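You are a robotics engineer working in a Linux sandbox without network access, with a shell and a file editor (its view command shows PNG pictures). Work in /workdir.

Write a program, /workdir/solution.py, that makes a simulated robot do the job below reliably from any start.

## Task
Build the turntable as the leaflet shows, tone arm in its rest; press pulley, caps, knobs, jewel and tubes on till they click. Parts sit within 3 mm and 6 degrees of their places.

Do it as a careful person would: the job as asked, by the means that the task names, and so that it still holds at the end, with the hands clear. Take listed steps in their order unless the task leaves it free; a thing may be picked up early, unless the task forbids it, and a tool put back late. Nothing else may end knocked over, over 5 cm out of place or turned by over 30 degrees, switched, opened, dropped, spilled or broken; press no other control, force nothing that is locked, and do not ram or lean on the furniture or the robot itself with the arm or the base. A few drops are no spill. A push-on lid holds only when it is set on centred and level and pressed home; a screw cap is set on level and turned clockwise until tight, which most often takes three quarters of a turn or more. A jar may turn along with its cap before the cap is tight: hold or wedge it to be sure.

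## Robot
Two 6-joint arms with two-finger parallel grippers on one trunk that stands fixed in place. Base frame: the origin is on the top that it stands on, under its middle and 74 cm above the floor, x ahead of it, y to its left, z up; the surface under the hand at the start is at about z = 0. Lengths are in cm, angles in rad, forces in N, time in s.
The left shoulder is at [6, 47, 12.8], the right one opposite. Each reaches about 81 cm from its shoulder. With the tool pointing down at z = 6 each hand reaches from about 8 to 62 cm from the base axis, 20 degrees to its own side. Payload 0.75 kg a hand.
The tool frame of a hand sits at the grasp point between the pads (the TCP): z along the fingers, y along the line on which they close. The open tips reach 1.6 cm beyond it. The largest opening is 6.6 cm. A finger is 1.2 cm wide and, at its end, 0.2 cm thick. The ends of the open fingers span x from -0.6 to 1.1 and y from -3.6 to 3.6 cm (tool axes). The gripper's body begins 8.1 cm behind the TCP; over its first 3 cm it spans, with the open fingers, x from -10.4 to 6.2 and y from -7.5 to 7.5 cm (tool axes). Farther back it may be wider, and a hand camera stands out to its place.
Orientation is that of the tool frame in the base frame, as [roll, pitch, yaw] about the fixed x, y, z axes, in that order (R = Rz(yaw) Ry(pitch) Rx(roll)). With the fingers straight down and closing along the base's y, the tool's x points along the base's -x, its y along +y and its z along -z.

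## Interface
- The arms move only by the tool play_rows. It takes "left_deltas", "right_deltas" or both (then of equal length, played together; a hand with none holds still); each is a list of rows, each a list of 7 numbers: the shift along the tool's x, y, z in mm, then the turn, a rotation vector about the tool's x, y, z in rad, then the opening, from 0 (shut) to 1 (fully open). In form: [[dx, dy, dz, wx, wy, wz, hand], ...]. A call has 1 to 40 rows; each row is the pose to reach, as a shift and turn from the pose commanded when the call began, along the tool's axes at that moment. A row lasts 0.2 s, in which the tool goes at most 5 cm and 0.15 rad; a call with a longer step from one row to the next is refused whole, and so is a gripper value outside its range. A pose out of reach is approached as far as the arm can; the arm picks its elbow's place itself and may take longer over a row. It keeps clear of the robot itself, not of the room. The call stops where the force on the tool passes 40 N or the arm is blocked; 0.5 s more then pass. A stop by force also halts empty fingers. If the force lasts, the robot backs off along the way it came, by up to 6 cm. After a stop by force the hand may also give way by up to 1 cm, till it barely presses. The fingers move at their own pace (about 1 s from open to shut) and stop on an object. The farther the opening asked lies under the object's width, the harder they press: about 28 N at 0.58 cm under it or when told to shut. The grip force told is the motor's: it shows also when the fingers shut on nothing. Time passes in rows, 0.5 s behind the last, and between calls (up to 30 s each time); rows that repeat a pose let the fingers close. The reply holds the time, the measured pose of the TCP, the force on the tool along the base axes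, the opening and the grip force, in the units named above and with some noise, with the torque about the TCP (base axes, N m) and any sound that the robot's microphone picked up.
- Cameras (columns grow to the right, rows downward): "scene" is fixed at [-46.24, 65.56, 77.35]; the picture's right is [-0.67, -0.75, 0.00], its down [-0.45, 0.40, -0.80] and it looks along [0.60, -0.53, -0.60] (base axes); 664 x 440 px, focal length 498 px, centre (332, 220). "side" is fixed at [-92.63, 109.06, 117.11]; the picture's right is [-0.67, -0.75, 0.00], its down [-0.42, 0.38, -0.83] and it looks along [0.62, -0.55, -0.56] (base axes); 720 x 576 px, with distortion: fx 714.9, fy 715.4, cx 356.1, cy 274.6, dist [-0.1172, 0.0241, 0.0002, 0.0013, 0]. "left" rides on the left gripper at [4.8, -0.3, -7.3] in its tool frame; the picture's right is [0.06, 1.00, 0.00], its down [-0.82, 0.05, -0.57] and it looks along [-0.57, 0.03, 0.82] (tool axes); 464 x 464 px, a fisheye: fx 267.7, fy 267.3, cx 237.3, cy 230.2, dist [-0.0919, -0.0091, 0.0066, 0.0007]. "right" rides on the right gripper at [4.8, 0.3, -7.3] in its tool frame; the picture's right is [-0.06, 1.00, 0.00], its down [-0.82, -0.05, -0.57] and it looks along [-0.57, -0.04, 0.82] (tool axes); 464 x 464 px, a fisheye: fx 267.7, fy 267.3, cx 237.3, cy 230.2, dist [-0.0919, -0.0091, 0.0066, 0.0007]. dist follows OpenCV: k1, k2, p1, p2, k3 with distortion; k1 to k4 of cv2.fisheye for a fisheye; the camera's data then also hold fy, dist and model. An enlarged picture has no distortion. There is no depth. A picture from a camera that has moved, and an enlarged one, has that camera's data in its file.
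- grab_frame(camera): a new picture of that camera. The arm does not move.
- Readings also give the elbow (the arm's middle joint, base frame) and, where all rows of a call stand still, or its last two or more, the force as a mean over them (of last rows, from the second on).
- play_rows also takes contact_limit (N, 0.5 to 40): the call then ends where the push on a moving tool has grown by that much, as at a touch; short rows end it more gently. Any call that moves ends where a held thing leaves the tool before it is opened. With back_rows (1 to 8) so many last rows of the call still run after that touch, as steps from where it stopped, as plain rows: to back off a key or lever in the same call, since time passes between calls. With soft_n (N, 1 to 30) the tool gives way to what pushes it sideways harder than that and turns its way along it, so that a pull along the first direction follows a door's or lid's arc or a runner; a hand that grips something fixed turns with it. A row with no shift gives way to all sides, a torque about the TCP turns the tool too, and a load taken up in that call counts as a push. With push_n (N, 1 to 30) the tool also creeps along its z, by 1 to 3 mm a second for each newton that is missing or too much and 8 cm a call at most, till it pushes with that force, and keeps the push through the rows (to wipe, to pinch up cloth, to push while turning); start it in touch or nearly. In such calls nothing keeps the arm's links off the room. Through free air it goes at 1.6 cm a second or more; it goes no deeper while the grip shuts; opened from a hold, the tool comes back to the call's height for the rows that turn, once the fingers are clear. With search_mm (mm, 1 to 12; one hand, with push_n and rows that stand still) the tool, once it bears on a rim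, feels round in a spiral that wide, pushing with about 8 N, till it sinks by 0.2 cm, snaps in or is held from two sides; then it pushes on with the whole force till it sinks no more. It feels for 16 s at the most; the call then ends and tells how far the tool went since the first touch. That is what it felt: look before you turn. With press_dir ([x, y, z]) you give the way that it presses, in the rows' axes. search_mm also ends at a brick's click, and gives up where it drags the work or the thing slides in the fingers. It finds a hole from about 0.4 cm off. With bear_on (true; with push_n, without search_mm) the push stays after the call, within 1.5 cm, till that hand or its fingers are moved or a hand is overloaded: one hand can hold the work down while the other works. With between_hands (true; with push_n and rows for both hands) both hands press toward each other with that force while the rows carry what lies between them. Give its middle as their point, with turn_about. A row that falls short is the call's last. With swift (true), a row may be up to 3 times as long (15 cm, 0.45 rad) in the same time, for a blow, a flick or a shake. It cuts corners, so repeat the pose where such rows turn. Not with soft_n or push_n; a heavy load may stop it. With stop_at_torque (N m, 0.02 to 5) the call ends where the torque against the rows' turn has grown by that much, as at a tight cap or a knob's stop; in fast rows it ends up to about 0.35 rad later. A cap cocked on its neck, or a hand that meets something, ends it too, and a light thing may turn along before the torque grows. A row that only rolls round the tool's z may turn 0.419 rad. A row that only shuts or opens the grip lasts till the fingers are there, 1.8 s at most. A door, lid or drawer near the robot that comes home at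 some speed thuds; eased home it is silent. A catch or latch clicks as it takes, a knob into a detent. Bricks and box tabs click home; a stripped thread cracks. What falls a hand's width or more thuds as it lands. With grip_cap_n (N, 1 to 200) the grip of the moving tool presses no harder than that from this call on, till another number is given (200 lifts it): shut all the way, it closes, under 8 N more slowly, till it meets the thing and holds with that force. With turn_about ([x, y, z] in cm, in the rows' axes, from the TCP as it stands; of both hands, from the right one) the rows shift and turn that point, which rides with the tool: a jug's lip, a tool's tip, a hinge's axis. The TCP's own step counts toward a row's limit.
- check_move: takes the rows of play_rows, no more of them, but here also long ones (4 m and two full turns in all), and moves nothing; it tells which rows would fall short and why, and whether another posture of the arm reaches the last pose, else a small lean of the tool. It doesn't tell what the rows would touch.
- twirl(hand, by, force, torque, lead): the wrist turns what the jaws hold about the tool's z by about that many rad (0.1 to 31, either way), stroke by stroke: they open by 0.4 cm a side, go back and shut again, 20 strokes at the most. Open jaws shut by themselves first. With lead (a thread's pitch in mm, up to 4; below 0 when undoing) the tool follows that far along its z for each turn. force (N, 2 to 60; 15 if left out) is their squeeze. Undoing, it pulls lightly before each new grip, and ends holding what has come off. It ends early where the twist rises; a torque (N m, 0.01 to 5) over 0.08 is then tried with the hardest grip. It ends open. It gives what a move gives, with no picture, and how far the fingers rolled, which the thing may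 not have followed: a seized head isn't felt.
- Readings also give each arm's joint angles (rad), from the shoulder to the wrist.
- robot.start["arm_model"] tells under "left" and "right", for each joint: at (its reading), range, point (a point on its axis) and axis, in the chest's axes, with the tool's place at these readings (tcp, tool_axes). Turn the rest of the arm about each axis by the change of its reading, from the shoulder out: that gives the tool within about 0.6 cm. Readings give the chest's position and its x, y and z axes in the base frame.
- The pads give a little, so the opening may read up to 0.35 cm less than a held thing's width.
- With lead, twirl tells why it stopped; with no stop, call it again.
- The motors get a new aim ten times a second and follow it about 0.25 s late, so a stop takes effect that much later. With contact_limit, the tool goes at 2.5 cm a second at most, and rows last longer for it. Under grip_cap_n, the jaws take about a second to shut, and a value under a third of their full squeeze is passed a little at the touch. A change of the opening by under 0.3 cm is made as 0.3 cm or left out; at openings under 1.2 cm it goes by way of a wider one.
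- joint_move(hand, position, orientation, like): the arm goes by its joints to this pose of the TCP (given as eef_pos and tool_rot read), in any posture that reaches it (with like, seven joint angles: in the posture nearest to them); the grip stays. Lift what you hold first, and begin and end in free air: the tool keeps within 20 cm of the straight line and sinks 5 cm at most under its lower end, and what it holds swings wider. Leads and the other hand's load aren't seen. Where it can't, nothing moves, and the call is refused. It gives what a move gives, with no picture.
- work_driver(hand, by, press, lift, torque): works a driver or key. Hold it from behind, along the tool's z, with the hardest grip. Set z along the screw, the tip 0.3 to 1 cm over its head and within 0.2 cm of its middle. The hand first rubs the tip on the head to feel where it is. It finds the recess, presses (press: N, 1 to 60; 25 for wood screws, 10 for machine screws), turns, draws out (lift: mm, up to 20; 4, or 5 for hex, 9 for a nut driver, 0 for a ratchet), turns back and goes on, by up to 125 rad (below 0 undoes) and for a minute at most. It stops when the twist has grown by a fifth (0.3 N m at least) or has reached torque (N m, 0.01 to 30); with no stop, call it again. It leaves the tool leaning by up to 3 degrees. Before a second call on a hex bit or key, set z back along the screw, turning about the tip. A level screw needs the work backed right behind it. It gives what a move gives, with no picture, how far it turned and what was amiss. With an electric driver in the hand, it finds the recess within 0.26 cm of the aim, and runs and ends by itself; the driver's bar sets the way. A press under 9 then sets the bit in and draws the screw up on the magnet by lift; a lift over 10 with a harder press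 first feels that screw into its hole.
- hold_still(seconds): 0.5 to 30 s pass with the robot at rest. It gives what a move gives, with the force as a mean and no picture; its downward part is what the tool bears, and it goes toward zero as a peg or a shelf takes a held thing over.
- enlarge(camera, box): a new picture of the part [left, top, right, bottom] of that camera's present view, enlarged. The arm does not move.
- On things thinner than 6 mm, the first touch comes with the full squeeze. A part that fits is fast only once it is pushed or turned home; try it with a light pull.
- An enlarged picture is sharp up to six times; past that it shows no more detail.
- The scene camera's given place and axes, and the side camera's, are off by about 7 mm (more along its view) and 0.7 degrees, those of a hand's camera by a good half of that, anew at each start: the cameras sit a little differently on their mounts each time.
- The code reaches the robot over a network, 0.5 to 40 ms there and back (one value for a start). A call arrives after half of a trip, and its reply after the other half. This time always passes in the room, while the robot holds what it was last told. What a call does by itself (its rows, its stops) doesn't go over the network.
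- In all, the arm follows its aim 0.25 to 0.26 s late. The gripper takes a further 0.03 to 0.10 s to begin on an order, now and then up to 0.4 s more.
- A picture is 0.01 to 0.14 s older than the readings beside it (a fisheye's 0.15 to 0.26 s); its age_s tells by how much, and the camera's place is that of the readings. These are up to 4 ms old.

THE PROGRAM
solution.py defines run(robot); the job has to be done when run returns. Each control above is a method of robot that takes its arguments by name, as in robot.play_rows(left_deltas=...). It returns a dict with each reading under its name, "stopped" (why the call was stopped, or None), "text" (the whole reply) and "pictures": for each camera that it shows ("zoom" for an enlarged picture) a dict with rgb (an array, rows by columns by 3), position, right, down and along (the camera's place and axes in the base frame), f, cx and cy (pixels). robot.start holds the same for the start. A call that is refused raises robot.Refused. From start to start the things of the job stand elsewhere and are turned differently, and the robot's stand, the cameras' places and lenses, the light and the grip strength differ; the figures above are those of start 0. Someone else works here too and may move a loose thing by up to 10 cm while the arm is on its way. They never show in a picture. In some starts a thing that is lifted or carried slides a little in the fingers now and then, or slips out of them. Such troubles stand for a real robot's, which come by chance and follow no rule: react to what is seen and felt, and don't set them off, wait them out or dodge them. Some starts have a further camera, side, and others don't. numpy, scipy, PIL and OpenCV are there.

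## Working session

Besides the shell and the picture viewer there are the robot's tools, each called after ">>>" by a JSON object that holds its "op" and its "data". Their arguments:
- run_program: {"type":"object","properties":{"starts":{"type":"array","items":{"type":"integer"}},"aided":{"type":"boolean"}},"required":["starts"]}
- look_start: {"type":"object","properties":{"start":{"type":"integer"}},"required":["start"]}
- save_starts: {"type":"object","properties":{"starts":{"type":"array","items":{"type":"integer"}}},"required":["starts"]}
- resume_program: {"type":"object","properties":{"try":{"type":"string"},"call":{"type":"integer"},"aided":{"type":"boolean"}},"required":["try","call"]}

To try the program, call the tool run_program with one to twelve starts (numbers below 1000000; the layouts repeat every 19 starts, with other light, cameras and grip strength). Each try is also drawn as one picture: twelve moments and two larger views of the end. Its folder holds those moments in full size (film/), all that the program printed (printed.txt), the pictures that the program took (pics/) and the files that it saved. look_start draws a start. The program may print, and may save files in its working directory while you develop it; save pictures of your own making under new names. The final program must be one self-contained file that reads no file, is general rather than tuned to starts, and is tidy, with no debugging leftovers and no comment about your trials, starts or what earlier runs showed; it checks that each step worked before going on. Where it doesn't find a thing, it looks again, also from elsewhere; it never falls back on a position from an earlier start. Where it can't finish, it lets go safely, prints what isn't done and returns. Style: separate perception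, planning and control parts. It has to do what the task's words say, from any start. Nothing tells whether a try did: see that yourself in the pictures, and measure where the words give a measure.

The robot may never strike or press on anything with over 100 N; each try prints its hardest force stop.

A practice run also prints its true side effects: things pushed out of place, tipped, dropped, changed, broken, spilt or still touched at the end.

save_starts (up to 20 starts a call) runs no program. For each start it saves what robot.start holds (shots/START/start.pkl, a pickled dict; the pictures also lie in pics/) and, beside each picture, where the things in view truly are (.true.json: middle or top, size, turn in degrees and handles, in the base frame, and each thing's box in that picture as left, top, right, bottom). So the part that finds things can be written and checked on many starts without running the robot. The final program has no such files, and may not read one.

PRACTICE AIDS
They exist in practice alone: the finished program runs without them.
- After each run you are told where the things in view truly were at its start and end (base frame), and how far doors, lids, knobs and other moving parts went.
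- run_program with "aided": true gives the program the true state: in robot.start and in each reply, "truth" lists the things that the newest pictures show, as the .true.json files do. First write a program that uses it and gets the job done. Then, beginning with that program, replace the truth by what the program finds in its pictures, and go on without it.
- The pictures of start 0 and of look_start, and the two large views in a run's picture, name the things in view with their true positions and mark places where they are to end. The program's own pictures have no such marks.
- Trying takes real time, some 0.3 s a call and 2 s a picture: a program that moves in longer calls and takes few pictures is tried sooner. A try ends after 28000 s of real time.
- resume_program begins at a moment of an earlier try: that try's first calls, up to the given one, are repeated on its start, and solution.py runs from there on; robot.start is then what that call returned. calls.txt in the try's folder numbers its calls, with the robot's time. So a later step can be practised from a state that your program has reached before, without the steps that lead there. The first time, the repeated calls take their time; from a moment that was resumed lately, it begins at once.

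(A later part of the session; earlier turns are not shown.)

```bash
cd /workdir && cat src/00_head.py src/10_geometry.py src/15_kit.py
```

```text
import copy
import functools
import itertools
import math
from dataclasses import dataclass, field

import cv2
import numpy as np
from scipy.optimize import least_squares, linear_sum_assignment
from scipy.spatial import ConvexHull
from scipy.spatial.transform import Rotation

# =============================================================================
# Geometry: poses, and the two kinds of solid that everything is described with
# =============================================================================

UP = np.array([0.0, 0.0, 1.0])


def rot(vector):
    return Rotation.from_rotvec(vector).as_matrix()


def rotvec(matrix):
    return Rotation.from_matrix(matrix).as_rotvec()


def rot_y(angle):
    c, s = math.cos(angle), math.sin(angle)
    return np.array([[c, 0.0, s], [0.0, 1.0, 0.0], [-s, 0.0, c]])


def rot_z(angle):
    c, s = math.cos(angle), math.sin(angle)
    return np.array([[c, -s, 0.0], [s, c, 0.0], [0.0, 0.0, 1.0]])


def pose(position=(0.0, 0.0, 0.0), rotation=None):
    T = np.eye(4)
    T[:3, 3] = position
    if rotation is not None:
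        T[:3, :3] = rotation
    return T


def inverse(T):
    return pose(-T[:3, :3].T @ T[:3, 3], T[:3, :3].T)


def apply(T, points):
    return np.asarray(points, float) @ T[:3, :3].T + T[:3, 3]


def shifted(T, shift):
    return pose(T[:3, 3] + shift, T[:3, :3])


def nudged(T, step):
    """T shifted by step[:3] and turned about its own origin by step[3:], both in the outer axes."""
    return pose(T[:3, 3] + step[:3], rot(step[3:]) @ T[:3, :3])


def difference(T, origin):
    """The step that nudges `origin` into T."""
    return np.concatenate([T[:3, 3] - origin[:3, 3], rotvec(T[:3, :3] @ origin[:3, :3].T)])


def unit(vector):
    return vector / (np.linalg.norm(vector, axis=-1, keepdims=True) + 1e-12)


def wrap(angle):
    return (angle + math.pi) % (2 * math.pi) - math.pi


def yaw_of(T):
    return math.atan2(T[1, 0], T[0, 0])


def turn_between(a, b):
    """The shortest rotation that takes direction a to direction b."""
    axis = np.cross(a, b)
    return rot(unit(axis) * math.atan2(np.linalg.norm(axis), np.dot(a, b)))


def sample_line(a, b, spacing):
    count = max(2, int(np.linalg.norm(b - a) / spacing))
    share = (np.arange(count)[:, None] + 0.5) / count
    return a + share * (b - a), np.tile(unit(b - a), (count, 1))


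def sample_circle(radius, z, spacing):
    count = max(10, int(2 * math.pi * radius / spacing))
    angle = np.arange(count) * 2 * math.pi / count
    c, s = np.cos(angle), np.sin(angle)
    return np.stack([radius * c, radius * s, np.full(count, z)], 1), np.stack([-s, c, 0 * s], 1)


class Lathe:
    """A turned solid. `profile` runs up its outside as (radius, height).

    `rings` are the circles that show on it, if other than the profile's corners.
    """

    def __init__(self, profile, rings=None, at=None):
        self.profile = np.array(profile, float)
        self.rings = list(profile if rings is None else rings)
        self.at = np.eye(4) if at is None else at
        self.radius = self.profile[:, 0].max()
        self.foot, self.top = self.profile[0, 1], self.profile[-1, 1]
        self.cones = [(a, b) for a, b in zip(self.profile, self.profile[1:]) if b[1] > a[1]]
        self.centre = apply(self.at, [0, 0, (self.foot + self.top) / 2])
        self.extent = math.hypot(self.radius, (self.top - self.foot) / 2)
        self.slim = self.radius < 3.0

    def moved(self, T):
        other = copy.copy(self)
        other.at, other.centre = T @ self.at, apply(T, self.centre)
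        return other

    def edges(self, eye, spacing):
        """Points and tangents along all creases and along the outline as seen from `eye`."""
        eye = apply(inverse(self.at), eye)
        pieces = [(np.zeros((0, 3)),) * 2] + [sample_circle(r, z, spacing) for r, z in self.rings]
        away, bearing = math.hypot(eye[0], eye[1]), math.atan2(eye[1], eye[0])
        for (r0, z0), (r1, z1) in self.cones:
            level = r0 + (r1 - r0) * (eye[2] - z0) / (z1 - z0)
            if abs(level) < away and math.hypot(r1 - r0, z1 - z0) > 2 * spacing:
                for angle in bearing + np.array([-1, 1]) * math.acos(level / away):
                    out = np.array([math.cos(angle), math.sin(angle), 0.0])
                    pieces.append(sample_line(out * r0 + UP * z0, out * r1 + UP * z1, spacing))
        points, tangents = map(np.concatenate, zip(*pieces))
        return apply(self.at, points), tangents @ self.at[:3, :3].T

    def hides(self, eye, points, skin=0.012):
        """For each point, whether this solid lies between it and the eye."""
        back = inverse(self.at)
        p = apply(back, points)
        d = apply(back, eye) - p
        dz = np.where(np.abs(d[:, 2]) < 1e-9, 1e-9, d[:, 2])
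        hidden = np.zeros(len(p), bool)
        for (r0, z0), (r1, z1) in self.cones:
            ta, tb = (z0 + skin / 4 - p[:, 2]) / dz, (z1 - skin / 4 - p[:, 2]) / dz
            lo, hi = np.maximum(np.minimum(ta, tb), 0.0), np.minimum(np.maximum(ta, tb), 1.0)
            slope = (r1 - r0) / (z1 - z0)
            r, dr = r0 - skin + slope * (p[:, 2] - z0), slope * dz
            a = d[:, 0] ** 2 + d[:, 1] ** 2 - dr ** 2
            b = p[:, 0] * d[:, 0] + p[:, 1] * d[:, 1] - r * dr
            c = p[:, 0] ** 2 + p[:, 1] ** 2 - r ** 2
            for t in (lo, hi, np.clip(-b / np.maximum(a, 1e-9), lo, hi)):
                hidden |= (lo < hi) & ((a * t + 2 * b) * t + c < 0)
        return hidden

    def distance(self, points):
        """Signed distance from the solid, taken as a stack of cylinders."""
        p = apply(inverse(self.at), points)
        radial = np.hypot(p[..., 0], p[..., 1])
        nearest = np.inf
        for (r0, z0), (r1, z1) in self.cones:
            out, off = radial - max(r0, r1), np.maximum(z0 - p[..., 2], p[..., 2] - z1)
            gap = np.hypot(np.maximum(out, 0), np.maximum(off, 0)) + np.minimum(np.maximum(out, off), 0)
            nearest = np.minimum(nearest, gap)
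        return nearest

    def surface(self, spacing):
        """Points spread over the side and the ends."""
        heights = np.linspace(self.foot, self.top, int((self.top - self.foot) / spacing) + 2)
        circles = [(np.interp(z, self.profile[:, 1], self.profile[:, 0]), z) for z in heights]
        circles += [(r, self.foot) for r in np.arange(0, self.profile[0, 0], spacing)]
        return apply(self.at, np.concatenate([sample_circle(r, z, spacing)[0] for r, z in circles]))


class Block:
    """A convex solid with the given corners. `creases`, if given, pairs the corners of the edges that show."""

    def __init__(self, corners, creases=None):
        self.corners = np.array(corners, float)
        hull = ConvexHull(self.corners)
        self.planes = hull.equations[np.unique(hull.equations.round(6), axis=0, return_index=True)[1]]
        self.creases = creases or [np.delete(simplex, k) for i, simplex in enumerate(hull.simplices)
                                   for k, j in enumerate(hull.neighbors[i])
                                   if i < j and hull.equations[i, :3] @ hull.equations[j, :3] < 0.97]
        self.centre = (self.corners.min(0) + self.corners.max(0)) / 2
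        self.extent = np.linalg.norm(self.corners - self.centre, axis=1).max()
        self.slim = self.extent < 4.0

    def moved(self, T):
        other = copy.copy(self)
        normals = self.planes[:, :3] @ T[:3, :3].T
        other.planes = np.column_stack([normals, self.planes[:, 3] - normals @ T[:3, 3]])
        other.corners, other.centre = apply(T, self.corners), apply(T, self.centre)
        return other

    def edges(self, eye, spacing):
        pieces = [sample_line(self.corners[i], self.corners[j], spacing) for i, j in self.creases]
        return tuple(map(np.concatenate, zip(*pieces)))

    def hides(self, eye, points, skin=0.012):
        height = points @ self.planes[:, :3].T + self.planes[:, 3] + skin
        rate = (eye - points) @ self.planes[:, :3].T
        t = -height / np.where(np.abs(rate) < 1e-9, 1e-9, rate)
        return np.where(rate <= -1e-9, t, 0.0).max(1).clip(0) < np.where(rate > -1e-9, t, 1.0).min(1).clip(None, 1)

    def distance(self, points):
        """Signed distance from the farthest face plane: never more than the true distance."""
        return (points @ self.planes[:, :3].T + self.planes[:, 3]).max(-1)

    def surface(self, spacing):
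        low, high = self.corners.min(0), self.corners.max(0)
        axes = [np.linspace(a, b, int((b - a) / spacing) + 2) for a, b in zip(low, high)]
        grid = np.stack(np.meshgrid(*axes), -1).reshape(-1, 3)
        depth = self.distance(grid)
        return np.concatenate([self.corners, self.edges(None, spacing)[0], grid[(depth < 1e-6) & (depth > -spacing / 2)]])


def box(x, y, z):
    return Block(list(itertools.product(x, y, z)))


def post(x, y, profile, rings=None):
    return Lathe(profile, rings, pose((x, y, 0.0)))


def rod(start, end, radius):
    along = np.subtract(end, start)
    return Lathe([(radius, 0.0), (radius, np.linalg.norm(along))], [], pose(start, turn_between(UP, unit(along))))


def moved(solids, T):
    return [solid.moved(T) for solid in solids]


def hidden_by(solids, eye, points):
    """For each point, whether any of the solids hides it from the eye."""
    hidden = np.zeros(len(points), bool)
    rays = unit(points - eye)
    for solid in solids:
        to_centre = solid.centre - eye
        near = ~hidden & (to_centre @ to_centre - (rays @ to_centre) ** 2 < solid.extent ** 2)
        if near.any():
            hidden[near] = solid.hides(eye, points[near])
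    return hidden


def visible_edges(solids, eye, spacing):
    points, tangents = map(np.concatenate, zip(*[solid.edges(eye, spacing) for solid in solids]))
    seen = ~hidden_by(solids, eye, points)
    return points[seen], tangents[seen]


# =============================================================================
# The kit: shapes of the plinth and the parts (cm), and the leaflet's steps
# =============================================================================

DECK_HEIGHT = 4.6     # the plinth's frame lies in the middle of its deck


def pin(x, y, radius, foot, top):
    tip = max(radius - 0.12, radius * 2 / 3)
    return post(x, y, [(radius, foot), (radius, top - 0.22), (tip, top)], [(radius, foot), (tip, top)])


def socket(x, y, outer, inner, height):
    return post(x, y, [(outer, 0.0), (outer, height - 0.13)], [(outer, 0.0), (outer, height), (inner, height - 0.12)])


def knob_shaft(x, y):
    corners = [(x + 0.605 * math.sin(k * math.pi / 3), y + 0.605 * math.cos(k * math.pi / 3), z)
               for k in range(6) for z in (0.0, 0.21)]
    return [Block(corners), pin(x, y, 0.3, 0.21, 1.2)]


WELL, IDLER_PIN, SPINDLE = (-12.82, 0.5), (-11.14, 2.45), (-7.0, 0.5)
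LAMP, CAPACITOR_RING, PILLAR_PIN, REST_PEG = (1.8, -9.0), (1.2, 8.8), (6.2, 5.5), (6.2, -3.5)
KNOB_SHAFTS = [(-14.9, -8.3), (13.8, -3.8), (13.8, -8.2)]
TUBE_SOCKETS = [(13.8, 8.5), (13.8, 4.6), (13.8, 0.7)]

PLINTH = [box((-17.0, 17.0), (-11.0, 11.0), (-3.72, 0.0)),
          post(*WELL, [(1.97, -0.1), (1.97, 0.02)], [(1.97, 0.025)]),
          post(*IDLER_PIN, [(0.5, 0.0), (0.5, 1.4)]), pin(*IDLER_PIN, 0.3, 1.4, 3.0),
          pin(*SPINDLE, 0.36, 0.0, 6.32),
          post(*LAMP, [(0.9, 0.0), (0.9, 0.23)], [(0.9, 0.23)]), pin(*LAMP, 0.4, 0.23, 1.03),
          socket(*CAPACITOR_RING, 1.325, 1.037, 1.0), pin(*PILLAR_PIN, 0.4, 0.0, 2.2),
          Block([(REST_PEG[0] + i * x, REST_PEG[1] + j * y, z) for i in (-1, 1) for j in (-1, 1)
                 for x, y, z in ((0.3, 0.6, 0.0), (0.3, 0.6, 1.41), (0.176, 0.475, 1.62))]),
          *[solid for shaft in KNOB_SHAFTS for solid in knob_shaft(*shaft)],
          *[socket(*place, 1.428, 1.14, 0.7) for place in TUBE_SOCKETS]]


def wheel(radius, height, bore, *marks, chamfer=0.06):
    side = [(radius, chamfer), (radius, height - chamfer), (radius - chamfer, height)]
    return [Lathe([(radius - chamfer, 0.0), *side], side + [(r, height) for r in (bore, *marks)])]


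def cap(radius, shoulder, crown, height, *marks):
    profile = [(radius, 0.0), (radius, shoulder), (crown, height)]
    return [Lathe(profile, profile + [(r, height) for r in marks])]


# Hues against that of the green table (see `hue`): the usual one, and its spread.
PAINTS = {"table": ((0.0, 0.0, -0.1), (0.05, 0.05, 0.35)), "wood": ((0.75, -0.12, -0.3), (0.17, 0.13, 0.35)),
          "black": ((0.16, 0.21, -0.8), (0.06, 0.07, 0.32)), "steel": ((0.15, 0.21, 0.2), (0.05, 0.05, 0.33)),
          "cream": ((0.19, 0.08, 0.25), (0.06, 0.07, 0.4)), "glass": ((0.1, 0.13, -0.38), (0.06, 0.08, 0.28)),
          "brass": ((0.41, -0.8, -0.4), (0.11, 0.28, 0.45)), "brown": ((0.37, 0.01, -0.8), (0.11, 0.08, 0.3)),
          "orange": ((0.62, -0.38, -0.25), (0.13, 0.18, 0.4)), "red": ((1.15, 0.07, -0.48), (0.16, 0.11, 0.32)),
          "green": ((-0.83, -0.48, -0.48), (0.18, 0.12, 0.3)), "blue": ((-0.2, 0.53, -0.15), (0.12, 0.12, 0.35))}


def band(colour, radius, height):
    """A circle of points where a part has this colour."""
    return colour, sample_circle(radius + 0.005, height + 0.005, 0.35)[0]


def stripe(colour, start, end):
    return colour, sample_line(np.array(start), np.array(end), 0.25)[0]


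@dataclass(eq=False)
class Kind:
    """A kind of part. Its frame lies at its foot, z up along the axis by which it is fitted."""
    name: str
    solids: list
    paint: list
    widths: dict        # between the fingers, for each way round that it may be held
    hold: float         # how high above its foot the fingertips end
    turns: int = 0      # 0 if it is round, else how many ways round look the same

    def __post_init__(self):
        self.points = np.concatenate([solid.surface(0.3) for solid in self.solids])
        self.centre = (self.points.min(0) + self.points.max(0)) / 2
        self.extent = np.linalg.norm(self.points - self.centre, axis=1).max()
        self.height = self.points[:, 2].max()
        self.painted = np.concatenate([points for _, points in self.paint])
        self.paints = [colour for colour, points in self.paint for _ in points]


MOTOR = Kind("motor",
             [Lathe([(1.5, 0.0), (1.6, 0.1), (1.6, 3.3), (1.5, 3.4)], [(1.6, 0.1), (1.6, 3.3), (1.5, 3.4), (0.42, 3.42)]),
              pin(0, 0, 0.2, 3.4, 4.6)],
             [band("steel", 1.2, 3.4), band("steel", 0.7, 3.4), band("brass", 0.3, 3.42)], {0: 3.2}, 2.65)
PULLEY = Kind("motor pulley", cap(0.75, 1.0, 0.45, 1.3),
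              [band("brass", 0.25, 1.3), band("brass", 0.6, 1.15)], {0: 1.5}, 0.35)
IDLER = Kind("idler wheel", wheel(1.74, 0.9, 0.435, 1.2),
             [band("steel", 0.8, 0.9), band("black", 1.46, 0.9)], {0: 3.48}, 0.25)
BEARING = Kind("thrust bearing", wheel(1.1, 1.2, 0.495),
               [band("steel", 0.77, 1.2)], {0: 2.2}, 0.35)
DRUM = Kind("drive drum", wheel(2.7, 2.5, 0.495, chamfer=0.1),
            [band("blue", 1.0, 2.5), band("blue", 2.2, 2.5)], {0: 5.4}, 1.4)
IDLER_CAP = Kind("idler cap", cap(0.7, 0.75, 0.4, 1.05),
                 [band("red", 0.2, 1.05), band("red", 0.55, 0.9)], {0: 1.4}, 0.22)
JEWEL = Kind("lamp jewel", cap(0.8, 1.1, 0.5, 1.4),
             [band("green", 0.25, 1.4), band("green", 0.65, 1.25)], {0: 1.6}, 0.35)
KNOB = Kind("knob", cap(1.16, 1.42, 0.86, 1.72, 0.7),
            [band("brass", 0.4, 1.75), band("cream", 1.0, 1.58), band("cream", 1.16, 0.9)], {0: 2.3}, 0.5)
CAPACITOR = Kind("capacitor",
                 [Lathe([(0.9, 0.0), (1.0, 0.1), (1.0, 3.7), (0.9, 3.8)], [(1.0, 0.1), (0.9, 3.8), (0.7, 3.8)])],
                 [band("steel", 0.4, 3.8), band("orange", 0.82, 3.8), band("orange", 1.0, 3.0), band("orange", 1.0, 2.0)],
                 {0: 2.0}, 2.0)
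TUBE = Kind("tube",
            [Lathe([(1.0, 0.0), (1.1, 0.15), (1.1, 1.6), (1.06, 1.6), (1.06, 4.4), (0.76, 5.0), (0.3, 5.3)],
                   [(1.0, 0.0), (1.1, 1.6)])],
            [band("brown", 1.1, 0.5), band("brown", 1.1, 1.15), band("glass", 1.06, 2.4), band("glass", 1.06, 3.4)],
            {0: 2.12}, 2.3)
PLATTER = Kind("platter",
               [Lathe([(9.0, 0.0), (9.0, 2.4), (8.9, 2.5), (1.9, 2.5), (1.9, 3.72), (1.82, 3.8)],
                      [(9.0, 2.4), (8.73, 2.5), (1.9, 2.51), (1.9, 3.72), (0.495, 3.8)])],
               [band("cream", 1.2, 3.8), band("black", 3.5, 2.5), band("black", 8.0, 2.5)], {0: 3.8}, 2.8)
SPINDLE_CAP = Kind("spindle cap", cap(0.96, 1.05, 0.66, 1.35),
                   [band("black", 0.35, 1.35), band("black", 0.8, 1.2)], {0: 1.92}, 0.35)
REST = Kind("arm rest",
            [box((-0.94, 0.94), (-1.2, 1.2), (0.0, 2.05)), box((-0.8, 0.8), (-0.56, 0.56), (2.05, 4.8)),
             *[Block([(side * x, y, z) for y in (-0.56, 0.56)
                      for x, z in ((0.5, 4.8), (0.8, 4.8), (0.8, 5.82), (0.5, 5.5))]) for side in (1, -1)]],
            [stripe("black", (x, y, 2.1), (x, y, 4.7)) for x, y in ((0.81, 0), (-0.81, 0), (0, 0.57), (0, -0.57))]
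            + [stripe("black", (-0.6, y, z), (0.6, y, z)) for y, z in ((0.9, 2.06), (-0.9, 2.06), (0.0, 4.81))],
            {0: 1.12, 90: 1.6}, 3.0, turns=2)
PILLAR = Kind("arm pillar",
              [Lathe([(1.3, 0.0), (1.3, 2.4), (0.9, 3.0), (0.9, 3.98)], [(1.3, 0.05), (1.3, 2.4), (0.9, 3.98)]),
               pin(0, 0, 0.35, 3.98, 5.78)],
              [band("steel", 0.63, 3.98), band("steel", 0.08, 5.78)], {0: 2.6}, 1.3)
TONE_ARM = Kind("tone arm",
                [Lathe([(1.07, 0.0), (1.07, 2.0)], [(1.07, 0.02), (1.07, 2.0), (0.48, 2.0)]),
                 box((-0.5, 0.5), (0.85, 4.3), (0.9, 1.6)), pin(0, 3.45, 0.3, 1.6, 3.05),
                 rod((0, -1.0, 1.3), (0, -12.1, 1.3), 0.33), box((-0.86, 0.86), (-15.25, -12.1), (1.0, 1.6)),
                 box((-0.72, 0.72), (-14.95, -12.8), (0.0, 1.0))],
                [band("black", 0.78, 2.0), stripe("black", (0, 1.3, 1.61), (0, 2.8, 1.61)),
                 stripe("steel", (0, -2.0, 1.64), (0, -11.0, 1.64)), stripe("black", (0, -12.5, 1.61), (0, -15.0, 1.61))],
                {90: 2.14, -90: 2.14}, 0.6, turns=1)
COUNTERWEIGHT = Kind("counterweight", wheel(1.25, 1.3, 0.435),
                     [band("steel", 0.8, 1.3)], {0: 2.5}, 0.4)


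@dataclass(eq=False)
class Seat:
    """Where a part belongs, in the plinth's frame."""
    kind: Kind
    place: tuple
    height: float       # of the part's foot once it is home
    mouth: float        # of the part's foot when it first meets its pin or socket
    clicks: bool = False

    @property
    def pose(self):
        return pose((*self.place, self.height))

    @property
    def solids(self):
        return moved(self.kind.solids, self.pose)


STEPS = [Seat(MOTOR, WELL, -2.4, 0.0),
         Seat(PULLEY, WELL, 1.3, 2.2, clicks=True),
         Seat(IDLER, IDLER_PIN, 1.4, 3.0), Seat(BEARING, SPINDLE, 0.0, 6.32),
         Seat(DRUM, SPINDLE, 1.2, 6.32), Seat(IDLER_CAP, IDLER_PIN, 2.35, 3.0, clicks=True),
         Seat(JEWEL, LAMP, 0.25, 1.03, clicks=True),
         *[Seat(KNOB, shaft, 0.25, 1.2, clicks=True) for shaft in KNOB_SHAFTS],
         Seat(CAPACITOR, CAPACITOR_RING, 0.0, 1.0),
         *[Seat(TUBE, place, 0.0, 0.7, clicks=True) for place in TUBE_SOCKETS],
         Seat(PLATTER, SPINDLE, 1.7, 4.3),
         Seat(SPINDLE_CAP, SPINDLE, 5.5, 6.32, clicks=True),
         Seat(REST, REST_PEG, 0.0, 1.62), Seat(PILLAR, PILLAR_PIN, 0.0, 2.2),
         Seat(TONE_ARM, PILLAR_PIN, 3.98, 5.78),
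         Seat(COUNTERWEIGHT, (PILLAR_PIN[0], PILLAR_PIN[1] + 3.45), 5.58, 7.03)]
KINDS = list(dict.fromkeys(seat.kind for seat in STEPS))
```

```bash
cd /workdir && cat src/18_arm.py src/20_hand.py src/22_room.py src/60_control.py src/65_rig.py
```

```text
# =============================================================================
# The robot: kinematics of an arm, and the shape of a hand
# =============================================================================

SIDES = ("left", "right")
SHOULDER = {"left": np.array([6.0, 47.0, 12.8]), "right": np.array([6.0, -47.0, 12.8])}
UPPER_ARM, ELBOW_KINK = math.hypot(30.0, 5.955), math.atan2(5.955, 30.0)
FOREARM, WRIST_TO_TOOL = 30.0, 19.97

# Joints: waist, shoulder, elbow, forearm roll, wrist pitch, wrist roll. The limits leave room for calibration.
JOINT_LOW = np.array([-2.9, -1.7, 0.42, -2.9, 0.2, -2.9])
JOINT_HIGH = np.array([2.9, 1.19, 2.9, 2.9, 2.14, 2.9])


def joint_frames(side, q):
    """The axis of each joint, a point on that axis, and the tool's pose."""
    waist = rot_z(q[0])
    elbow = SHOULDER[side] + waist @ rot_y(q[1] + ELBOW_KINK)[:, 2] * UPPER_ARM
    forearm = waist @ rot_y(q[1] + q[2]) @ rot_z(q[3])
    wrist = elbow + forearm[:, 2] * FOREARM
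    tool = forearm @ rot_y(q[4]) @ rot_z(q[5])
    axes = np.array([UP, waist[:, 1], waist[:, 1], forearm[:, 2], forearm[:, 1], tool[:, 2]])
    points = np.array([SHOULDER[side], SHOULDER[side], elbow, wrist, wrist, wrist])
    return axes, points, pose(wrist + tool[:, 2] * WRIST_TO_TOOL, tool)


def tool_pose(side, q):
    return joint_frames(side, q)[2]


def joints_for(side, T):
    """The joint angles that give a tool pose; the arm is left stretched towards a pose that is too far."""
    wrist = T[:3, 3] - WRIST_TO_TOOL * T[:3, 2] - SHOULDER[side]
    waist, out = math.atan2(wrist[1], wrist[0]), math.hypot(wrist[0], wrist[1])
    cosine = min(max((wrist @ wrist - UPPER_ARM ** 2 - FOREARM ** 2) / (2 * UPPER_ARM * FOREARM), -1.0), 1.0)
    bend = math.acos(cosine)
    lean = math.atan2(out, wrist[2]) - math.atan2(FOREARM * math.sin(bend), UPPER_ARM + FOREARM * cosine)
    M = (rot_z(waist) @ rot_y(lean + bend)).T @ T[:3, :3]
    return np.array([waist, lean - ELBOW_KINK, bend + ELBOW_KINK, math.atan2(M[1, 2], M[0, 2]),
                     math.acos(min(max(M[2, 2], -1.0), 1.0)), math.atan2(M[2, 1], -M[2, 0])])


def within_limits(q, slack=0.0):
    return bool(np.all((q > JOINT_LOW - slack) & (q < JOINT_HIGH + slack)))


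def gravity_load(side, q):
    """Roughly the torque (N m) that the arm's own weight puts on each joint."""
    axes, points, tool = joint_frames(side, q)
    shoulder, elbow, wrist = points[1:4]
    links = [(0.8, shoulder + 0.65 * (elbow - shoulder), 2), (0.9, (elbow + wrist) / 2, 3),
             (1.0, wrist + 8 * tool[:3, 2] - 0.5 * tool[:3, 0], 6)]
    load = np.zeros(6)
    for mass, centre, joints in links:
        lever = centre - points[:joints]
        load[:joints] += 0.0981 * mass * (axes[:joints, 1] * lever[:, 0] - axes[:joints, 0] * lever[:, 1])
    return load


def hand_down(position, heading, tilt=0.0):
    """A tool pose with the fingers down, the camera looking towards `heading`, and the tips swung that way."""
    return pose(position, rot_z(heading) @ rot_y(math.pi - tilt))


def heading_to(side, point):
    return math.atan2(point[1] - SHOULDER[side][1], point[0] - SHOULDER[side][0])


# =============================================================================
# The hand's shape, in the tool frame
# =============================================================================

TIP_X, TIP_Z = 0.33, 1.6      # middle of the fingertips' ends
FULL_OPENING = 6.6

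# Sections through one shut finger, from the tip back: (z, least x, most x, inner y, outer y).
FINGER_SECTIONS = [(TIP_Z, -0.19, 0.85, -0.01, 0.04), (-2.0, -1.5, 1.62, 0.355, 1.51),
                   (-4.8, -3.2, 3.5, 0.6, 2.8), (-7.3, -2.8, 3.0, 0.5, 2.8)]

HAND_BODY = [box((-3.4, 3.6), (-7.7, 7.7), (-9.9, -7.35)),       # rail
             box((-11.2, -3.0), (-2.5, 2.5), (-14.0, -9.0)),     # bracket
             box((-3.2, 3.2), (-3.5, 3.5), (-22.0, -9.9)),       # wrist
             box((3.0, 6.4), (-1.4, 1.4), (-9.6, -7.0))]         # camera


@functools.lru_cache(maxsize=64)
def fingers(opening):
    """The solids of both fingers; the first two are the tips, with the edges that the hand's camera sees."""
    solids = []
    for pair in zip(FINGER_SECTIONS, FINGER_SECTIONS[1:]):
        corners = np.array([(x, y + opening / 2, z) for z, x0, x1, y0, y1 in pair for y in (y0, y1) for x in (x0, x1)])
        solids += [Block(corners * [1, side, 1], [(0, 1), (0, 4), (3, 7)]) for side in (1, -1)]
    return solids


# =============================================================================
# The room: what else stands on the table, and where everything is
# =============================================================================

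MAST = [Lathe([(5.0, 0.0), (5.0, 4.8), (3.8, 4.8), (3.8, 9.5)]), rod((0, 0, 8), (-19, 0, 60), 2.6)]
LEAFLET_STAND = Block([(x, y, z) for y in (-21.2, 21.2) for x, z in ((0, 0), (0, 0.5), (14.9, 26.3), (19.5, 0))])
UNSEEN_STAND = Block([(x, y, z) for y in (-45.0, 45.0) for x, z in ((45, 0), (60, 26.3), (65, 0))])
TABLE_AREA = ((-4.0, 76.0), (-86.0, 86.0))     # the table lies within this
SAFE_AREA = ((-4.0, 66.0), (-56.0, 56.0))      # and no wall stands within this


def arm_base(side):
    x, y, _ = SHOULDER[side]
    return [post(x, y, [(7.5, 0.0), (7.5, 7.5), (5.5, 7.5), (5.5, 15.5)]), box((x - 20, x), (y - 7, y + 7), (0, 6))]


BASE_PLATES = [post(x, y, [(10.9, -1.0), (10.9, 0.6)]) for x, y, _ in SHOULDER.values()]


def arm_links(side, q):
    shoulder, elbow, wrist = joint_frames(side, q)[1][1:4]
    knee = shoulder + 30.0 * rot_z(q[0]) @ rot_y(q[1])[:, 2]
    return [rod(shoulder, knee, 3.8), rod(knee - 0.5 * (elbow - knee), elbow, 3.8), rod(elbow, wrist, 3.8)]


def whole_arm(side, q):
    return arm_links(side, q) + moved(fingers(FULL_OPENING) + HAND_BODY, tool_pose(side, q))


@dataclass(eq=False)
class Part:
    kind: Kind
    pose: np.ndarray

    @property
    def solids(self):
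        return moved(self.kind.solids, self.pose)

    @property
    def centre(self):
        return apply(self.pose, self.kind.centre)


class World:
    """What is known of the table and the things on it."""

    def __init__(self):
        self.plinth = None
        self.stand = UNSEEN_STAND
        self.table = SAFE_AREA
        self.loose = []      # parts that lie about
        self.filled = []     # seats that have their part

    def furniture(self):
        return [self.stand, *MAST, *arm_base("left"), *arm_base("right")]

    def turntable(self):
        """The plinth with the parts fitted so far, in the plinth's frame."""
        return PLINTH + [solid for seat in self.filled for solid in seat.solids]

    def things(self, without=None):
        """The turntable and the loose parts, in the base frame."""
        solids = [] if self.plinth is None else moved(self.turntable(), self.plinth)
        return solids + [solid for part in self.loose if part is not without for solid in part.solids]

    def missing(self):
        """The kinds of the parts that are neither fitted nor known to lie somewhere, one entry a part."""
        kinds = [seat.kind for seat in STEPS if seat not in self.filled]
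        for part in self.loose:
            if part.kind in kinds:
                kinds.remove(part.kind)
        return kinds

    def take_note(self, part):
        """Enters a sighted part. Returns whether that told anything new."""
        for known in self.loose:
            if known.kind is part.kind and np.linalg.norm(known.centre - part.centre) < 1.8:
                known.pose = part.pose
                return False
        if part.kind not in self.missing():
            return False
        self.loose.append(part)
        return True


# =============================================================================
# Control: driving one arm
# =============================================================================

# How far (degrees) a joint's aim must lead it to move it forward or backward, and the same per N m of load.
LEAD_FORWARD = np.radians([[0.28, 0.08, -0.15, 0.14, 0.2, 0.37], [0.0, -0.055, 0.0, -0.9, -1.0, 0.0]])
LEAD_BACKWARD = np.radians([[-0.28, -0.31, -1.13, -0.14, -0.08, -0.37], [0.0, -0.18, 0.0, -0.9, -1.0, 0.0]])
JOINT_TOLERANCE = np.radians([0.05, 0.05, 0.07, 0.1, 0.1, 0.25])


class Arm:
    """Drives an arm by its joints, making up for their friction and sag. Poses given and returned are true ones."""

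    def __init__(self, robot, side, model):
        self.robot, self.side, self.model = robot, side, model
        self.aim = None
        self.jaws = 1.0
        self.trim = np.zeros((2, 6))
        self.note(robot.start)

    def note(self, reply):
        side = self.side
        self.reply = reply
        self.read = joints_for(side, pose(reply[f"{side}_eef_pos"],
                                          Rotation.from_euler("xyz", reply[f"{side}_tool_rot"]).as_matrix()))
        self.opening = reply[f"{side}_opening"]

    @property
    def joints(self):
        return self.model.true_joints(self.read)

    @property
    def pose(self):
        return tool_pose(self.side, self.joints)

    def lead(self, q, forward):
        load = gravity_load(self.side, q)
        return np.where(forward, LEAD_FORWARD[0] + LEAD_FORWARD[1] * load + self.trim[0],
                        LEAD_BACKWARD[0] + LEAD_BACKWARD[1] * load + self.trim[1])

    def jump(self, q):
        """Go to these joint readings in the robot's own way, which also makes the arm's aim known."""
        T = tool_pose(self.side, q)
        flip = -1.0 if self.side == "left" else 1.0
        like = [flip * q[0], q[1], 0.0, q[2], flip * q[3], q[4], flip * q[5]]
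        self.note(self.robot.joint_move(hand=self.side, position=T[:3, 3].tolist(), like=np.array(like).tolist(),
                                        orientation=Rotation.from_matrix(T[:3, :3]).as_euler("xyz").tolist()))
        self.aim = q.copy()

    def rows_to(self, aims):
        back = inverse(tool_pose(self.side, self.aim))
        steps = [back @ tool_pose(self.side, aim) for aim in aims]
        return [(10 * step[:3, 3]).tolist() + rotvec(step[:3, :3]).tolist() + [self.jaws] for step in steps]

    def play(self, aims, **options):
        for first in range(0, len(aims), 40):
            batch = aims[first:first + 40]
            self.note(self.robot.play_rows(**{f"{self.side}_deltas": self.rows_to(batch)}, **options))
            self.aim = batch[-1]

    def follow(self, path, rest=1, free=True):
        """Run through true joint angles, a row each. In `free` air, what the joints miss trims their leads."""
        at, aim, aims = self.read, self.aim, []
        way = np.zeros(6, int)
        for q in map(self.model.read_joints, path):
            moves, forward = np.abs(q - at) > JOINT_TOLERANCE, q > at
            aim, at = np.where(moves, q + self.lead(q, forward), aim), np.where(moves, q, at)
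            way = np.where(moves, np.where(forward, 1, -1), way)
            aims.append(aim)
        self.play(aims + [aim] * rest)
        if free:
            self.trim += 0.45 * np.clip(at - self.read, -0.02, 0.02) * [way > 0, way < 0]

    def reach(self, *poses, speed=2.0, **options):
        """Take the tool through these poses in straight lines."""
        poses = [self.pose, *poses]
        path = [self.joints] + [q for a, b in zip(poses, poses[1:]) for q in straight(self.side, a, b)]
        self.follow(paced(self.side, path, speed), **options)

    def settle(self, goal, aside=0.06, along=0.1):
        """Correct the tool till it is near enough to the goal, sideways and in height."""
        for _ in range(3):
            miss = goal[:3, 3] - self.pose[:3, 3]
            if np.linalg.norm(miss[:2]) < aside and abs(miss[2]) < along:
                break
            self.follow([joints_for(self.side, goal)])

    def set_jaws(self, opening):
        self.jaws = opening / FULL_OPENING
        self.play([self.aim])

    def resync(self):
        """Make the aim known again after a call that moved it by itself. The tool must be in free air."""
        self.jump(self.read)


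class Trouble(Exception):
    """Something did not go as planned."""


class Rig:
    """Both arms with their cameras. One arm works at a time, while the other is parked."""

    def __init__(self, robot, world):
        self.robot, self.world = robot, world
        start = robot.start
        self.models = {side: ArmModel(side, inverse(read_pose(start, side)) @ camera_pose(start["pictures"][side]))
                       for side in SIDES}
        self.arms = {side: Arm(robot, side, self.models[side]) for side in SIDES}
        self.working = None

    def begin(self):
        for side in sorted(SIDES, key=lambda side: -abs(self.arms[side].pose[1, 3])):
            self.arms[side].jump(parking(side))

    def other_arm(self, side):
        other = SIDES[side == "left"]
        return whole_arm(other, parking(other))

    def obstacles(self, side, without=None):
        return Obstacles(side, self.world, self.other_arm(side), without)

    def scenery(self, side, without=None):
        """The known solids that may stand in the way of this arm's camera."""
        return self.world.furniture() + BASE_PLATES + self.world.things(without) + self.other_arm(side)

    def use(self, side):
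        """Parks the other arm, if need be, and returns this one."""
        if self.working not in (None, side):
            self.travel(self.working, parking(self.working))
        self.working = side
        return self.arms[side]

    def in_reach(self, side, tool):
        """Whether the robot lets the tool go there; near its own body it is asked."""
        arm = self.arms[side]
        hand = apply(tool, Hull.BODY_POINTS)
        if np.linalg.norm((hand - SHOULDER[side])[:, :2], axis=1).min() > 19 and nearest(MAST, hand, 8.0) >= 8.0:
            return True
        above = joints_for(side, raised(side, tool, 20.0))
        path = [*np.linspace(arm.joints, above, 6)[1:], joints_for(side, tool)]
        rows = arm.rows_to([arm.model.read_joints(q) for q in path])
        return "every row is in reach" in self.robot.check_move(**{f"{side}_deltas": rows})["text"]

    def travel(self, side, goal, load=()):
        arm = self.use(side)
        path = route(self.obstacles(side), arm.joints, goal, Hull(max(arm.opening, arm.jaws * FULL_OPENING), load))
        if path is None:
            raise Trouble(f"no clear way for the {side} arm")
        arm.follow(paced(side, path), rest=2)

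    def look(self, side):
        arm = self.arms[side]
        picture = Picture(self.robot.grab_frame(camera=side)["pictures"][side])
        return View(arm.model, arm.read, arm.opening, picture)

    def zoom(self, view, point, radius):
        """An enlarged picture of a ball about a point of the base frame. The arm must not have moved since the view."""
        local = apply(inverse(view.camera), point)
        size = view.picture.size[0]
        half = np.clip(1.1 * radius * view.picture.scale(local), size / 12, size / 2)
        middle = np.clip(view.picture.project(local), half, size - half)
        box = np.round([*(middle - half), *(middle + half)]).astype(int).tolist()
        return Picture(self.robot.enlarge(camera=view.side, box=box)["pictures"]["zoom"])
```

```bash
cd /workdir && cat src/50_routes.py src/55_moves.py
```

```text
# =============================================================================
# Planning: clearance, routes and viewpoints
# =============================================================================

CRUISE_GAP = 2.0      # kept from everything between two places
LONGEST_REACH = 59.6  # from the shoulder to the wrist


class Hull:
    """What moves with the tool, in its frame: the fingers, the hand's body and any load."""

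    BODY_POINTS = np.concatenate([solid.surface(1.5) for solid in HAND_BODY])

    def __init__(self, opening, load=()):
        self.near = fingers(round(opening, 1)) + list(load)
        self.points = np.concatenate([self.BODY_POINTS] + [solid.surface(0.6) for solid in self.near])


def nearest(solids, points, most):
    """The least distance of the points from the solids, if that is less than `most`."""
    for solid in solids:
        close = points[((points - solid.centre) ** 2).sum(1) < (solid.extent + max(most, 0.0)) ** 2]
        if len(close):
            most = min(most, solid.distance(close).min())
    return most


class Obstacles:
    """All that one arm must keep clear of. Gaps are counted from the nearest that is safe for each kind of thing."""

    FOOTING = 0.3     # the fingertips may come this much nearer to what they reach down to

    def __init__(self, side, world, other_arm, without=None):
        things = world.things(without)
        self.side, self.table = side, world.table
        self.points = np.concatenate([np.zeros((0, 3))] + [solid.surface(0.3) for solid in things if solid.slim])
        self.broad = moved([solid for solid in things if not solid.slim] + BASE_PLATES, pose(-self.FOOTING * UP))
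        self.furniture = world.furniture() + other_arm

    def from_walls(self, points):
        (_, back), (right, left) = self.table
        return min(back - points[:, 0].max(), left - points[:, 1].max(), points[:, 1].min() - right)

    def gap(self, q, hull, most=CRUISE_GAP):
        """The clearance of the arm at these joint angles, up to `most`."""
        _, joints, T = joint_frames(self.side, q)
        hand = apply(T, hull.points)
        knee = SHOULDER[self.side] + 30.0 * rot_z(q[0]) @ rot_y(q[1])[:, 2]
        links = np.array([knee, *np.linspace(joints[2], joints[3], 6)])
        most = min(most, hand[:, 2].min() + self.FOOTING, self.from_walls(hand) - 1.0, self.from_walls(links) - 2.5)
        most = nearest(self.furniture, hand, most + 0.8) - 0.8
        most = nearest(self.furniture + self.broad, links, most + 4.0) - 4.0
        most = nearest(self.broad, hand, most)
        points = apply(inverse(T), self.points[np.abs(self.points - T[:3, 3]).max(1) < 24])
        most = nearest(hull.near, points, most)
        return nearest(HAND_BODY, points, most + 0.5) - 0.5


def straight(side, start, end, step=1.0):
    """Joint angles along a straight move of the tool, without its start."""
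    whole = difference(end, start)
    count = max(1, math.ceil(np.linalg.norm(whole[:3]) / step), math.ceil(np.linalg.norm(whole[3:]) / 0.05))
    return [joints_for(side, nudged(start, whole * k / count)) for k in range(1, count + 1)]


def raised(side, T, height, widest=math.inf):
    """T brought up to this height, and drawn in as far as the arm's length or `widest` asks."""
    T = shifted(T, UP * max(height - T[2, 3], 0.0))
    wrist = T[:3, 3] - WRIST_TO_TOOL * T[:3, 2] - SHOULDER[side]
    out = math.hypot(wrist[0], wrist[1])
    allowed = min(out, widest, math.sqrt(max(LONGEST_REACH ** 2 - wrist[2] ** 2, 1.0)))
    return shifted(T, wrist * [1, 1, 0] * (allowed / out - 1))


def route(obstacles, start, goal, hull):
    """Joint angles from `start` straight up, across at the least height that is clear, and straight down to `goal`."""
    side = obstacles.side
    ends = tool_pose(side, start), tool_pose(side, goal)
    lowest, highest = sorted(T[2, 3] for T in ends)
    options = [(height, widest) for widest in (math.inf, 42.0, 30.0) for height in np.arange(lowest, 36.0, 2.0)]
    options.sort(key=lambda option: option[0] + max(60.0 - option[1], 0.0) / 3)
    best = (-math.inf, None)
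    for height, widest in options:
        rises = [[q] + straight(side, T, raised(side, T, height)) for q, T in zip((start, goal), ends)]
        turns = [joints_for(side, raised(side, T, height, widest)) for T in ends]
        corners = [rises[0][-1], *turns, rises[1][-1]]
        across = [q for a, b in zip(corners, corners[1:]) for q in swing(side, a, b)]
        if not all(within_limits(q, 0.1) for q in turns):
            continue
        least = CRUISE_GAP
        for q in across[::-2] + [corners[0]]:
            least = obstacles.gap(q, hull, least)
            if least <= best[0]:
                break
        else:
            best = least, rises[0] + across + rises[1][::-1]
            if least > CRUISE_GAP - 1e-6:
                break
    return best[1] if best[0] > 0.2 else None


def swing(side, start, end):
    """Joint angles from `start` (left out) to `end`, all joints moving evenly."""
    count = math.ceil(np.abs((end - start) * [40, 40, 30, 14, 14, 8]).max() + 1e-9)
    return list(np.linspace(start, end, count + 1)[1:])


def paced(side, path, speed=3.6):
    """The path in rows of at most `speed` cm that start and end gently."""
    poses = [tool_pose(side, q) for q in path]
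    steps = [difference(b, a) for a, b in zip(poses, poses[1:])]
    along = np.cumsum([0.0] + [max(np.linalg.norm(step[:3]), 31 * np.linalg.norm(step[3:])) for step in steps])
    first, last, step = [0.0], [along[-1]], speed / 8
    while last[-1] - first[-1] > 2 * step:
        last.append(last[-1] - step)
        first.append(first[-1] + step)
        step = min(step * 1.8, speed)
    if last[-1] - first[-1] > step:
        first.append((first[-1] + last[-1]) / 2)
    return list(np.stack([np.interp(first[1:] + last[::-1], along, angles) for angles in np.transpose(path)], 1))


def parking(side):
    heading = -0.15 if side == "left" else 0.15
    return joints_for(side, hand_down(SHOULDER[side] * [1, 1, 0] + rot_z(heading) @ [25.0, 0.0, 27.0], heading))


def viewpoints(obstacles, camera, target, distances, leans=(-0.25, 0.0, 0.2, 0.4, 0.6), rolls=(0, 90, -90, 160, -160)):
    """Joint angles at which the hand's camera has `target` in the clear part of its picture, with lean and roll."""
    side, hull = obstacles.side, Hull(FULL_OPENING)
    for distance, lean, roll in itertools.product(distances, leans, rolls):
        turn = hand_down(target, heading_to(side, target), lean)[:3, :3] @ rot_z(math.radians(roll))
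        q = joints_for(side, pose(target - turn @ (camera[:3, 3] + distance * unit(np.array([-0.15, 0.0, 1.0]))), turn))
        if within_limits(q) and q[2] < 2.55 and obstacles.gap(q, hull) > CRUISE_GAP - 1e-6:
            yield q, lean, roll


class Coverage:
    """How badly each place on the table still needs to be looked at."""

    def __init__(self, world, about=None):
        self.world = world
        self.cells = level_grid(((2.0, 72.0), TABLE_AREA[1]), 2.0, 1.0)
        if about is None:
            self.need = np.where(inside(self.cells, ((0.0, 62.0), (-66.0, 72.0))), 1.0, 0.1)
        else:
            self.need = 0.003 + np.exp(-((self.cells - about)[..., :2] ** 2).sum(-1) / 300)
        self.tried = []

    def open_need(self):
        flat = self.cells.reshape(-1, 3)
        taken = np.min([solid.distance(flat - 0.7 * UP) for solid in self.world.furniture() + BASE_PLATES
                        + self.world.things()], 0) < 0.0
        return self.need * ~taken.reshape(self.need.shape) * inside(self.cells, self.world.table, 3.0)

    def quality(self, view, q, solids):
        """How well each cell would show to the camera of `view` at these joint angles, 0 to 1."""
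        camera = tool_pose(view.side, q) @ view.model.camera
        to_eye = camera[:3, 3] - self.cells
        worth = np.clip(4 * unit(to_eye)[..., 2] - 2.3, 0, 1) * np.clip((66 - np.linalg.norm(to_eye, axis=-1)) / 15, 0, 1)
        worth *= view.sample(~widened(~view.clear, 12), self.cells, camera) * view.picture.shows(
            apply(inverse(camera), self.cells), 14.0)
        worth[worth > 0] *= ~hidden_by(solids, camera[:3, 3], self.cells[worth > 0] - 0.9 * UP)
        return worth

    def best_view(self, views, obstacles, scenery):
        """The arm and joint angles for the next look. The arguments hold, by arm, any view of its camera,
        its obstacles and the solids that may stand in its camera's way."""
        need = self.open_need()
        target = self.cells[np.unravel_index(np.argmax(cv2.GaussianBlur(need, (0, 0), 3)), need.shape)]
        options = []
        for side in SIDES:
            for q, _, _ in viewpoints(obstacles[side], views[side].model.camera, target, (40.0, 28.0)):
                seen_before = sum(side == other and np.abs(q - past).max() < 0.3 for other, past in self.tried)
                options.append(((need * self.quality(views[side], q, scenery[side])).sum() / 4 ** seen_before, side, q))
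        self.need *= 1 - 0.3 * np.exp(-((self.cells - target) ** 2).sum(-1) / 100)
        return max(options, key=lambda option: option[0])[1:] if options else None

    def strike(self, view, solids, unknown):
        """Takes off what the view has shown, but for the places of the spots that are still unknown."""
        q = view.model.true_joints(view.read)
        self.tried.append((view.side, q))
        self.need *= 1 - 0.97 * self.quality(view, q, solids)
        for spot in unknown:
            close = np.linalg.norm(self.cells - spot.point, axis=-1) < 3.0
            self.need[close] = np.maximum(self.need[close], 3.0 / len(self.tried))


# =============================================================================
# Planning: how to hold a part, and by which moves to bring it to its seat
# =============================================================================

PINCH = np.array([TIP_X, 0.0, TIP_Z - 0.3])     # the point of the tool that is put on a part's axis
CLEARANCE = 1.1                                 # by which the fingers are opened wider than a part
SLIGHT_TILTS = (0, 12, -12, 20, -20, 30, -30)
STEEP_TILTS = tuple(sign * tilt for tilt in (35, 42, 50, 58, 75, 90, 105, 125, 135, 145, 165, 180) for sign in (1, -1))


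@dataclass(frozen=True)
class Grip:
    """A way of holding a part: the arm, the way round the part, and the hand's tilt from its axis (degrees)."""
    side: str
    spin: int
    tilt: int

    def tool(self, kind):
        """The tool's pose in the part's frame."""
        tilt = math.radians(self.tilt)
        overhang = 0.3 * abs(math.cos(tilt)) + 0.5 * abs(math.sin(tilt))
        height = max(kind.hold + 0.3, min(kind.hold, 0.2) + overhang)
        if abs(self.tilt) > 110:
            height = min(height, kind.height - 0.2 - overhang)
        return hand_down(UP * height, math.radians(self.spin), tilt) @ pose(-PINCH)


@dataclass
class Stance:
    """The tool's pose for a grip on a part that rests somewhere, and how awkward that is."""
    tool: np.ndarray
    cost: float


class Station:
    """A pose in which a part rests, to be taken from or brought to. `rise` is the straight way above it."""

    def __init__(self, planner, kind, at, rise):
        self.planner, self.kind, self.pose, self.rise = planner, kind, at, rise
        self._stances = {}

    def stance(self, grip):
        """The best stance for this grip, or None."""
        if grip not in self._stances:
            self._stances[grip] = self.find_stance(grip)
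        return self._stances[grip]

    def find_stance(self, grip):
        kind, side, held = self.kind, grip.side, grip.tool(self.kind)
        options = []
        for turn in np.arange(kind.turns or 24) * 2 * math.pi / (kind.turns or 24):
            tool = self.pose @ pose(rotation=rot_z(turn)) @ held
            if abs(tool[2, 1]) < 0.1 and tool[2, 2] < -0.5:
                q, above = joints_for(side, tool), joints_for(side, shifted(tool, UP * self.rise))
                if within_limits(q) and within_limits(above) and np.abs(q - above).max() < 1.0:
                    options.append((posture_cost(q) + 2 * math.acos(max(-1.0, min(1.0, -tool[2, 2]))) ** 2, tool))
        hull, obstacles, stances = Hull(opening_for(kind, grip)), self.planner.obstacles[side], []
        for cost, tool in sorted(options, key=lambda option: option[0]):
            gap = 1.0
            for height in (0.0, 1.5, 3.5, 6.0, 9.0):
                if gap > 0.2:
                    gap = obstacles.gap(joints_for(side, raised(side, tool, tool[2, 3] + height)), hull, gap)
            if gap > 0.2:
                stances.append(Stance(tool, cost + 1.5 * (1.0 - gap) ** 3))
            if len(stances) >= 6 and min(stance.cost for stance in stances) <= cost:
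                break
        stances.sort(key=lambda stance: stance.cost)
        return next((stance for stance in stances[:8] if self.planner.in_reach(side, stance.tool)), None)


def opening_for(kind, grip):
    return min(kind.widths[grip.spin] + CLEARANCE, FULL_OPENING)


def posture_cost(q):
    """Small for joints that are well within their limits and a hand that is not rolled far."""
    margin = np.minimum(q - JOINT_LOW, JOINT_HIGH - q)
    return float((np.maximum(0.3 - margin, 0) ** 2).sum() * 3 + 0.02 * q[5] ** 2)


@dataclass
class Move:
    """One pick and place. `seat` is None if the part is only put down to be taken anew."""
    part: Part
    grip: Grip
    pick: np.ndarray      # the tool's poses
    place: np.ndarray
    seat: Seat
    cost: float           # of this move and those that must follow


class Planner:
    """Finds the cheapest chain of moves that brings a part to its seat, by way of free places if need be."""

    MOVE_COST = 1.0

    def __init__(self, world, part, obstacles, in_reach):
        self.world, self.part, self.kind = world, part, part.kind
        self.obstacles, self.in_reach = obstacles, in_reach
        self.upright = part.pose[2, 2] > 0.7
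        tilts = SLIGHT_TILTS + (() if self.upright else STEEP_TILTS)
        self.grips = [Grip(side, spin, tilt) for tilt in tilts for side in SIDES for spin in self.kind.widths]

    def link(self, start, end, limit):
        """The cheapest single move between two stations that costs less than `limit`: cost, grip and stances."""
        best = None
        for grip in self.grips:
            floor = sum(2 * math.acos(min(1.0, abs((at.pose @ grip.tool(self.kind))[2, 2]))) ** 2
                        for at in (start, end) if abs(at.pose[2, 2]) > 0.7)
            if self.MOVE_COST + floor < limit and start.stance(grip) and end.stance(grip):
                cost = self.MOVE_COST + start.stance(grip).cost + end.stance(grip).cost
                if cost < limit:
                    limit, best = cost, (cost, grip, start.stance(grip).tool, end.stance(grip).tool)
        return best

    def first_move(self, seat):
        start = Station(self, self.kind, self.part.pose, 1.5)
        goal = Station(self, self.kind, self.world.plinth @ seat.pose, seat.mouth - seat.height + 1.0)
        best, stops = None, None
        queue = [(0.0, start, None)]
        while queue:
            queue.sort(key=lambda entry: entry[0])
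            spent, here, first = queue.pop(0)
            limit = (best.cost if best else 30.0) - spent
            last = self.link(here, goal, limit)
            if last:
                best = Move(self.part, *(first or last)[1:], None if first else seat, spent + last[0])
                limit = last[0]
            if limit > 2 * self.MOVE_COST + (0.0 if self.upright else 2.0):
                stops = self.free_stations() if stops is None else stops
                for stop in list(stops):
                    step = self.link(here, stop, limit - self.MOVE_COST)
                    if step:
                        stops.remove(stop)
                        queue.append((spent + step[0], stop, first or step))
        return best

    def free_stations(self):
        """Free places for the part, handy for the one arm, for the other or for both, in each useful posture."""
        kind = self.kind
        headings = [rot_z(k * math.pi / 3) for k in range(6)]
        rotations = headings if kind.turns else [UPRIGHT]
        if not self.upright:
            rotations = rotations + [heading @ LYING for heading in headings]
        return [Station(self, kind, resting(kind, rotation, place), 1.5)
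                for place in free_places(self.world, self.part) for rotation in rotations]


def free_places(world, part):
    """A few roomy points on the table or the deck."""
    reach = np.linalg.norm((part.kind.points - part.kind.centre)[:, :2], axis=1).max()
    reach = reach if part.pose[2, 2] > 0.7 else part.kind.extent
    on_table = level_grid(((10.0, 56.0), (-50.0, 50.0)), 2.0).reshape(-1, 3)
    on_deck = level_grid(((-15.0, 15.1), (-9.0, 9.1)), 1.5).reshape(-1, 3)
    things = world.things(part)
    places = np.concatenate([on_table, apply(world.plinth, on_deck)])
    room = np.full(len(places), 6.0 + reach)
    for solid in things[1:] + world.furniture() + BASE_PLATES:
        for height in (-0.1, 0.5, 2.0, 4.0):
            room = np.minimum(room, solid.distance(places + UP * height))
    room[:len(on_table)] = np.minimum(room[:len(on_table)], things[0].distance(on_table + 2 * UP) - 0.5)
    room[len(on_table):] = np.minimum(room[len(on_table):], ([17, 11] - np.abs(on_deck[:, :2])).min(1) + 0.5)
    away = np.array([np.linalg.norm((places - SHOULDER[side])[:, :2], axis=1) for side in SIDES])
    chosen = []
    for awkward in (np.abs(away - 38).max(0), *np.abs(away - 38)):
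        cost = np.where(room > reach + 1.8, 0.25 * np.maximum(awkward, 8) - (room - reach), np.inf)
        for _ in range(3):
            if np.isfinite(cost.min()):
                chosen.append(places[np.argmin(cost)])
                cost[np.linalg.norm(places - chosen[-1], axis=1) < 7] = np.inf
    return chosen
```

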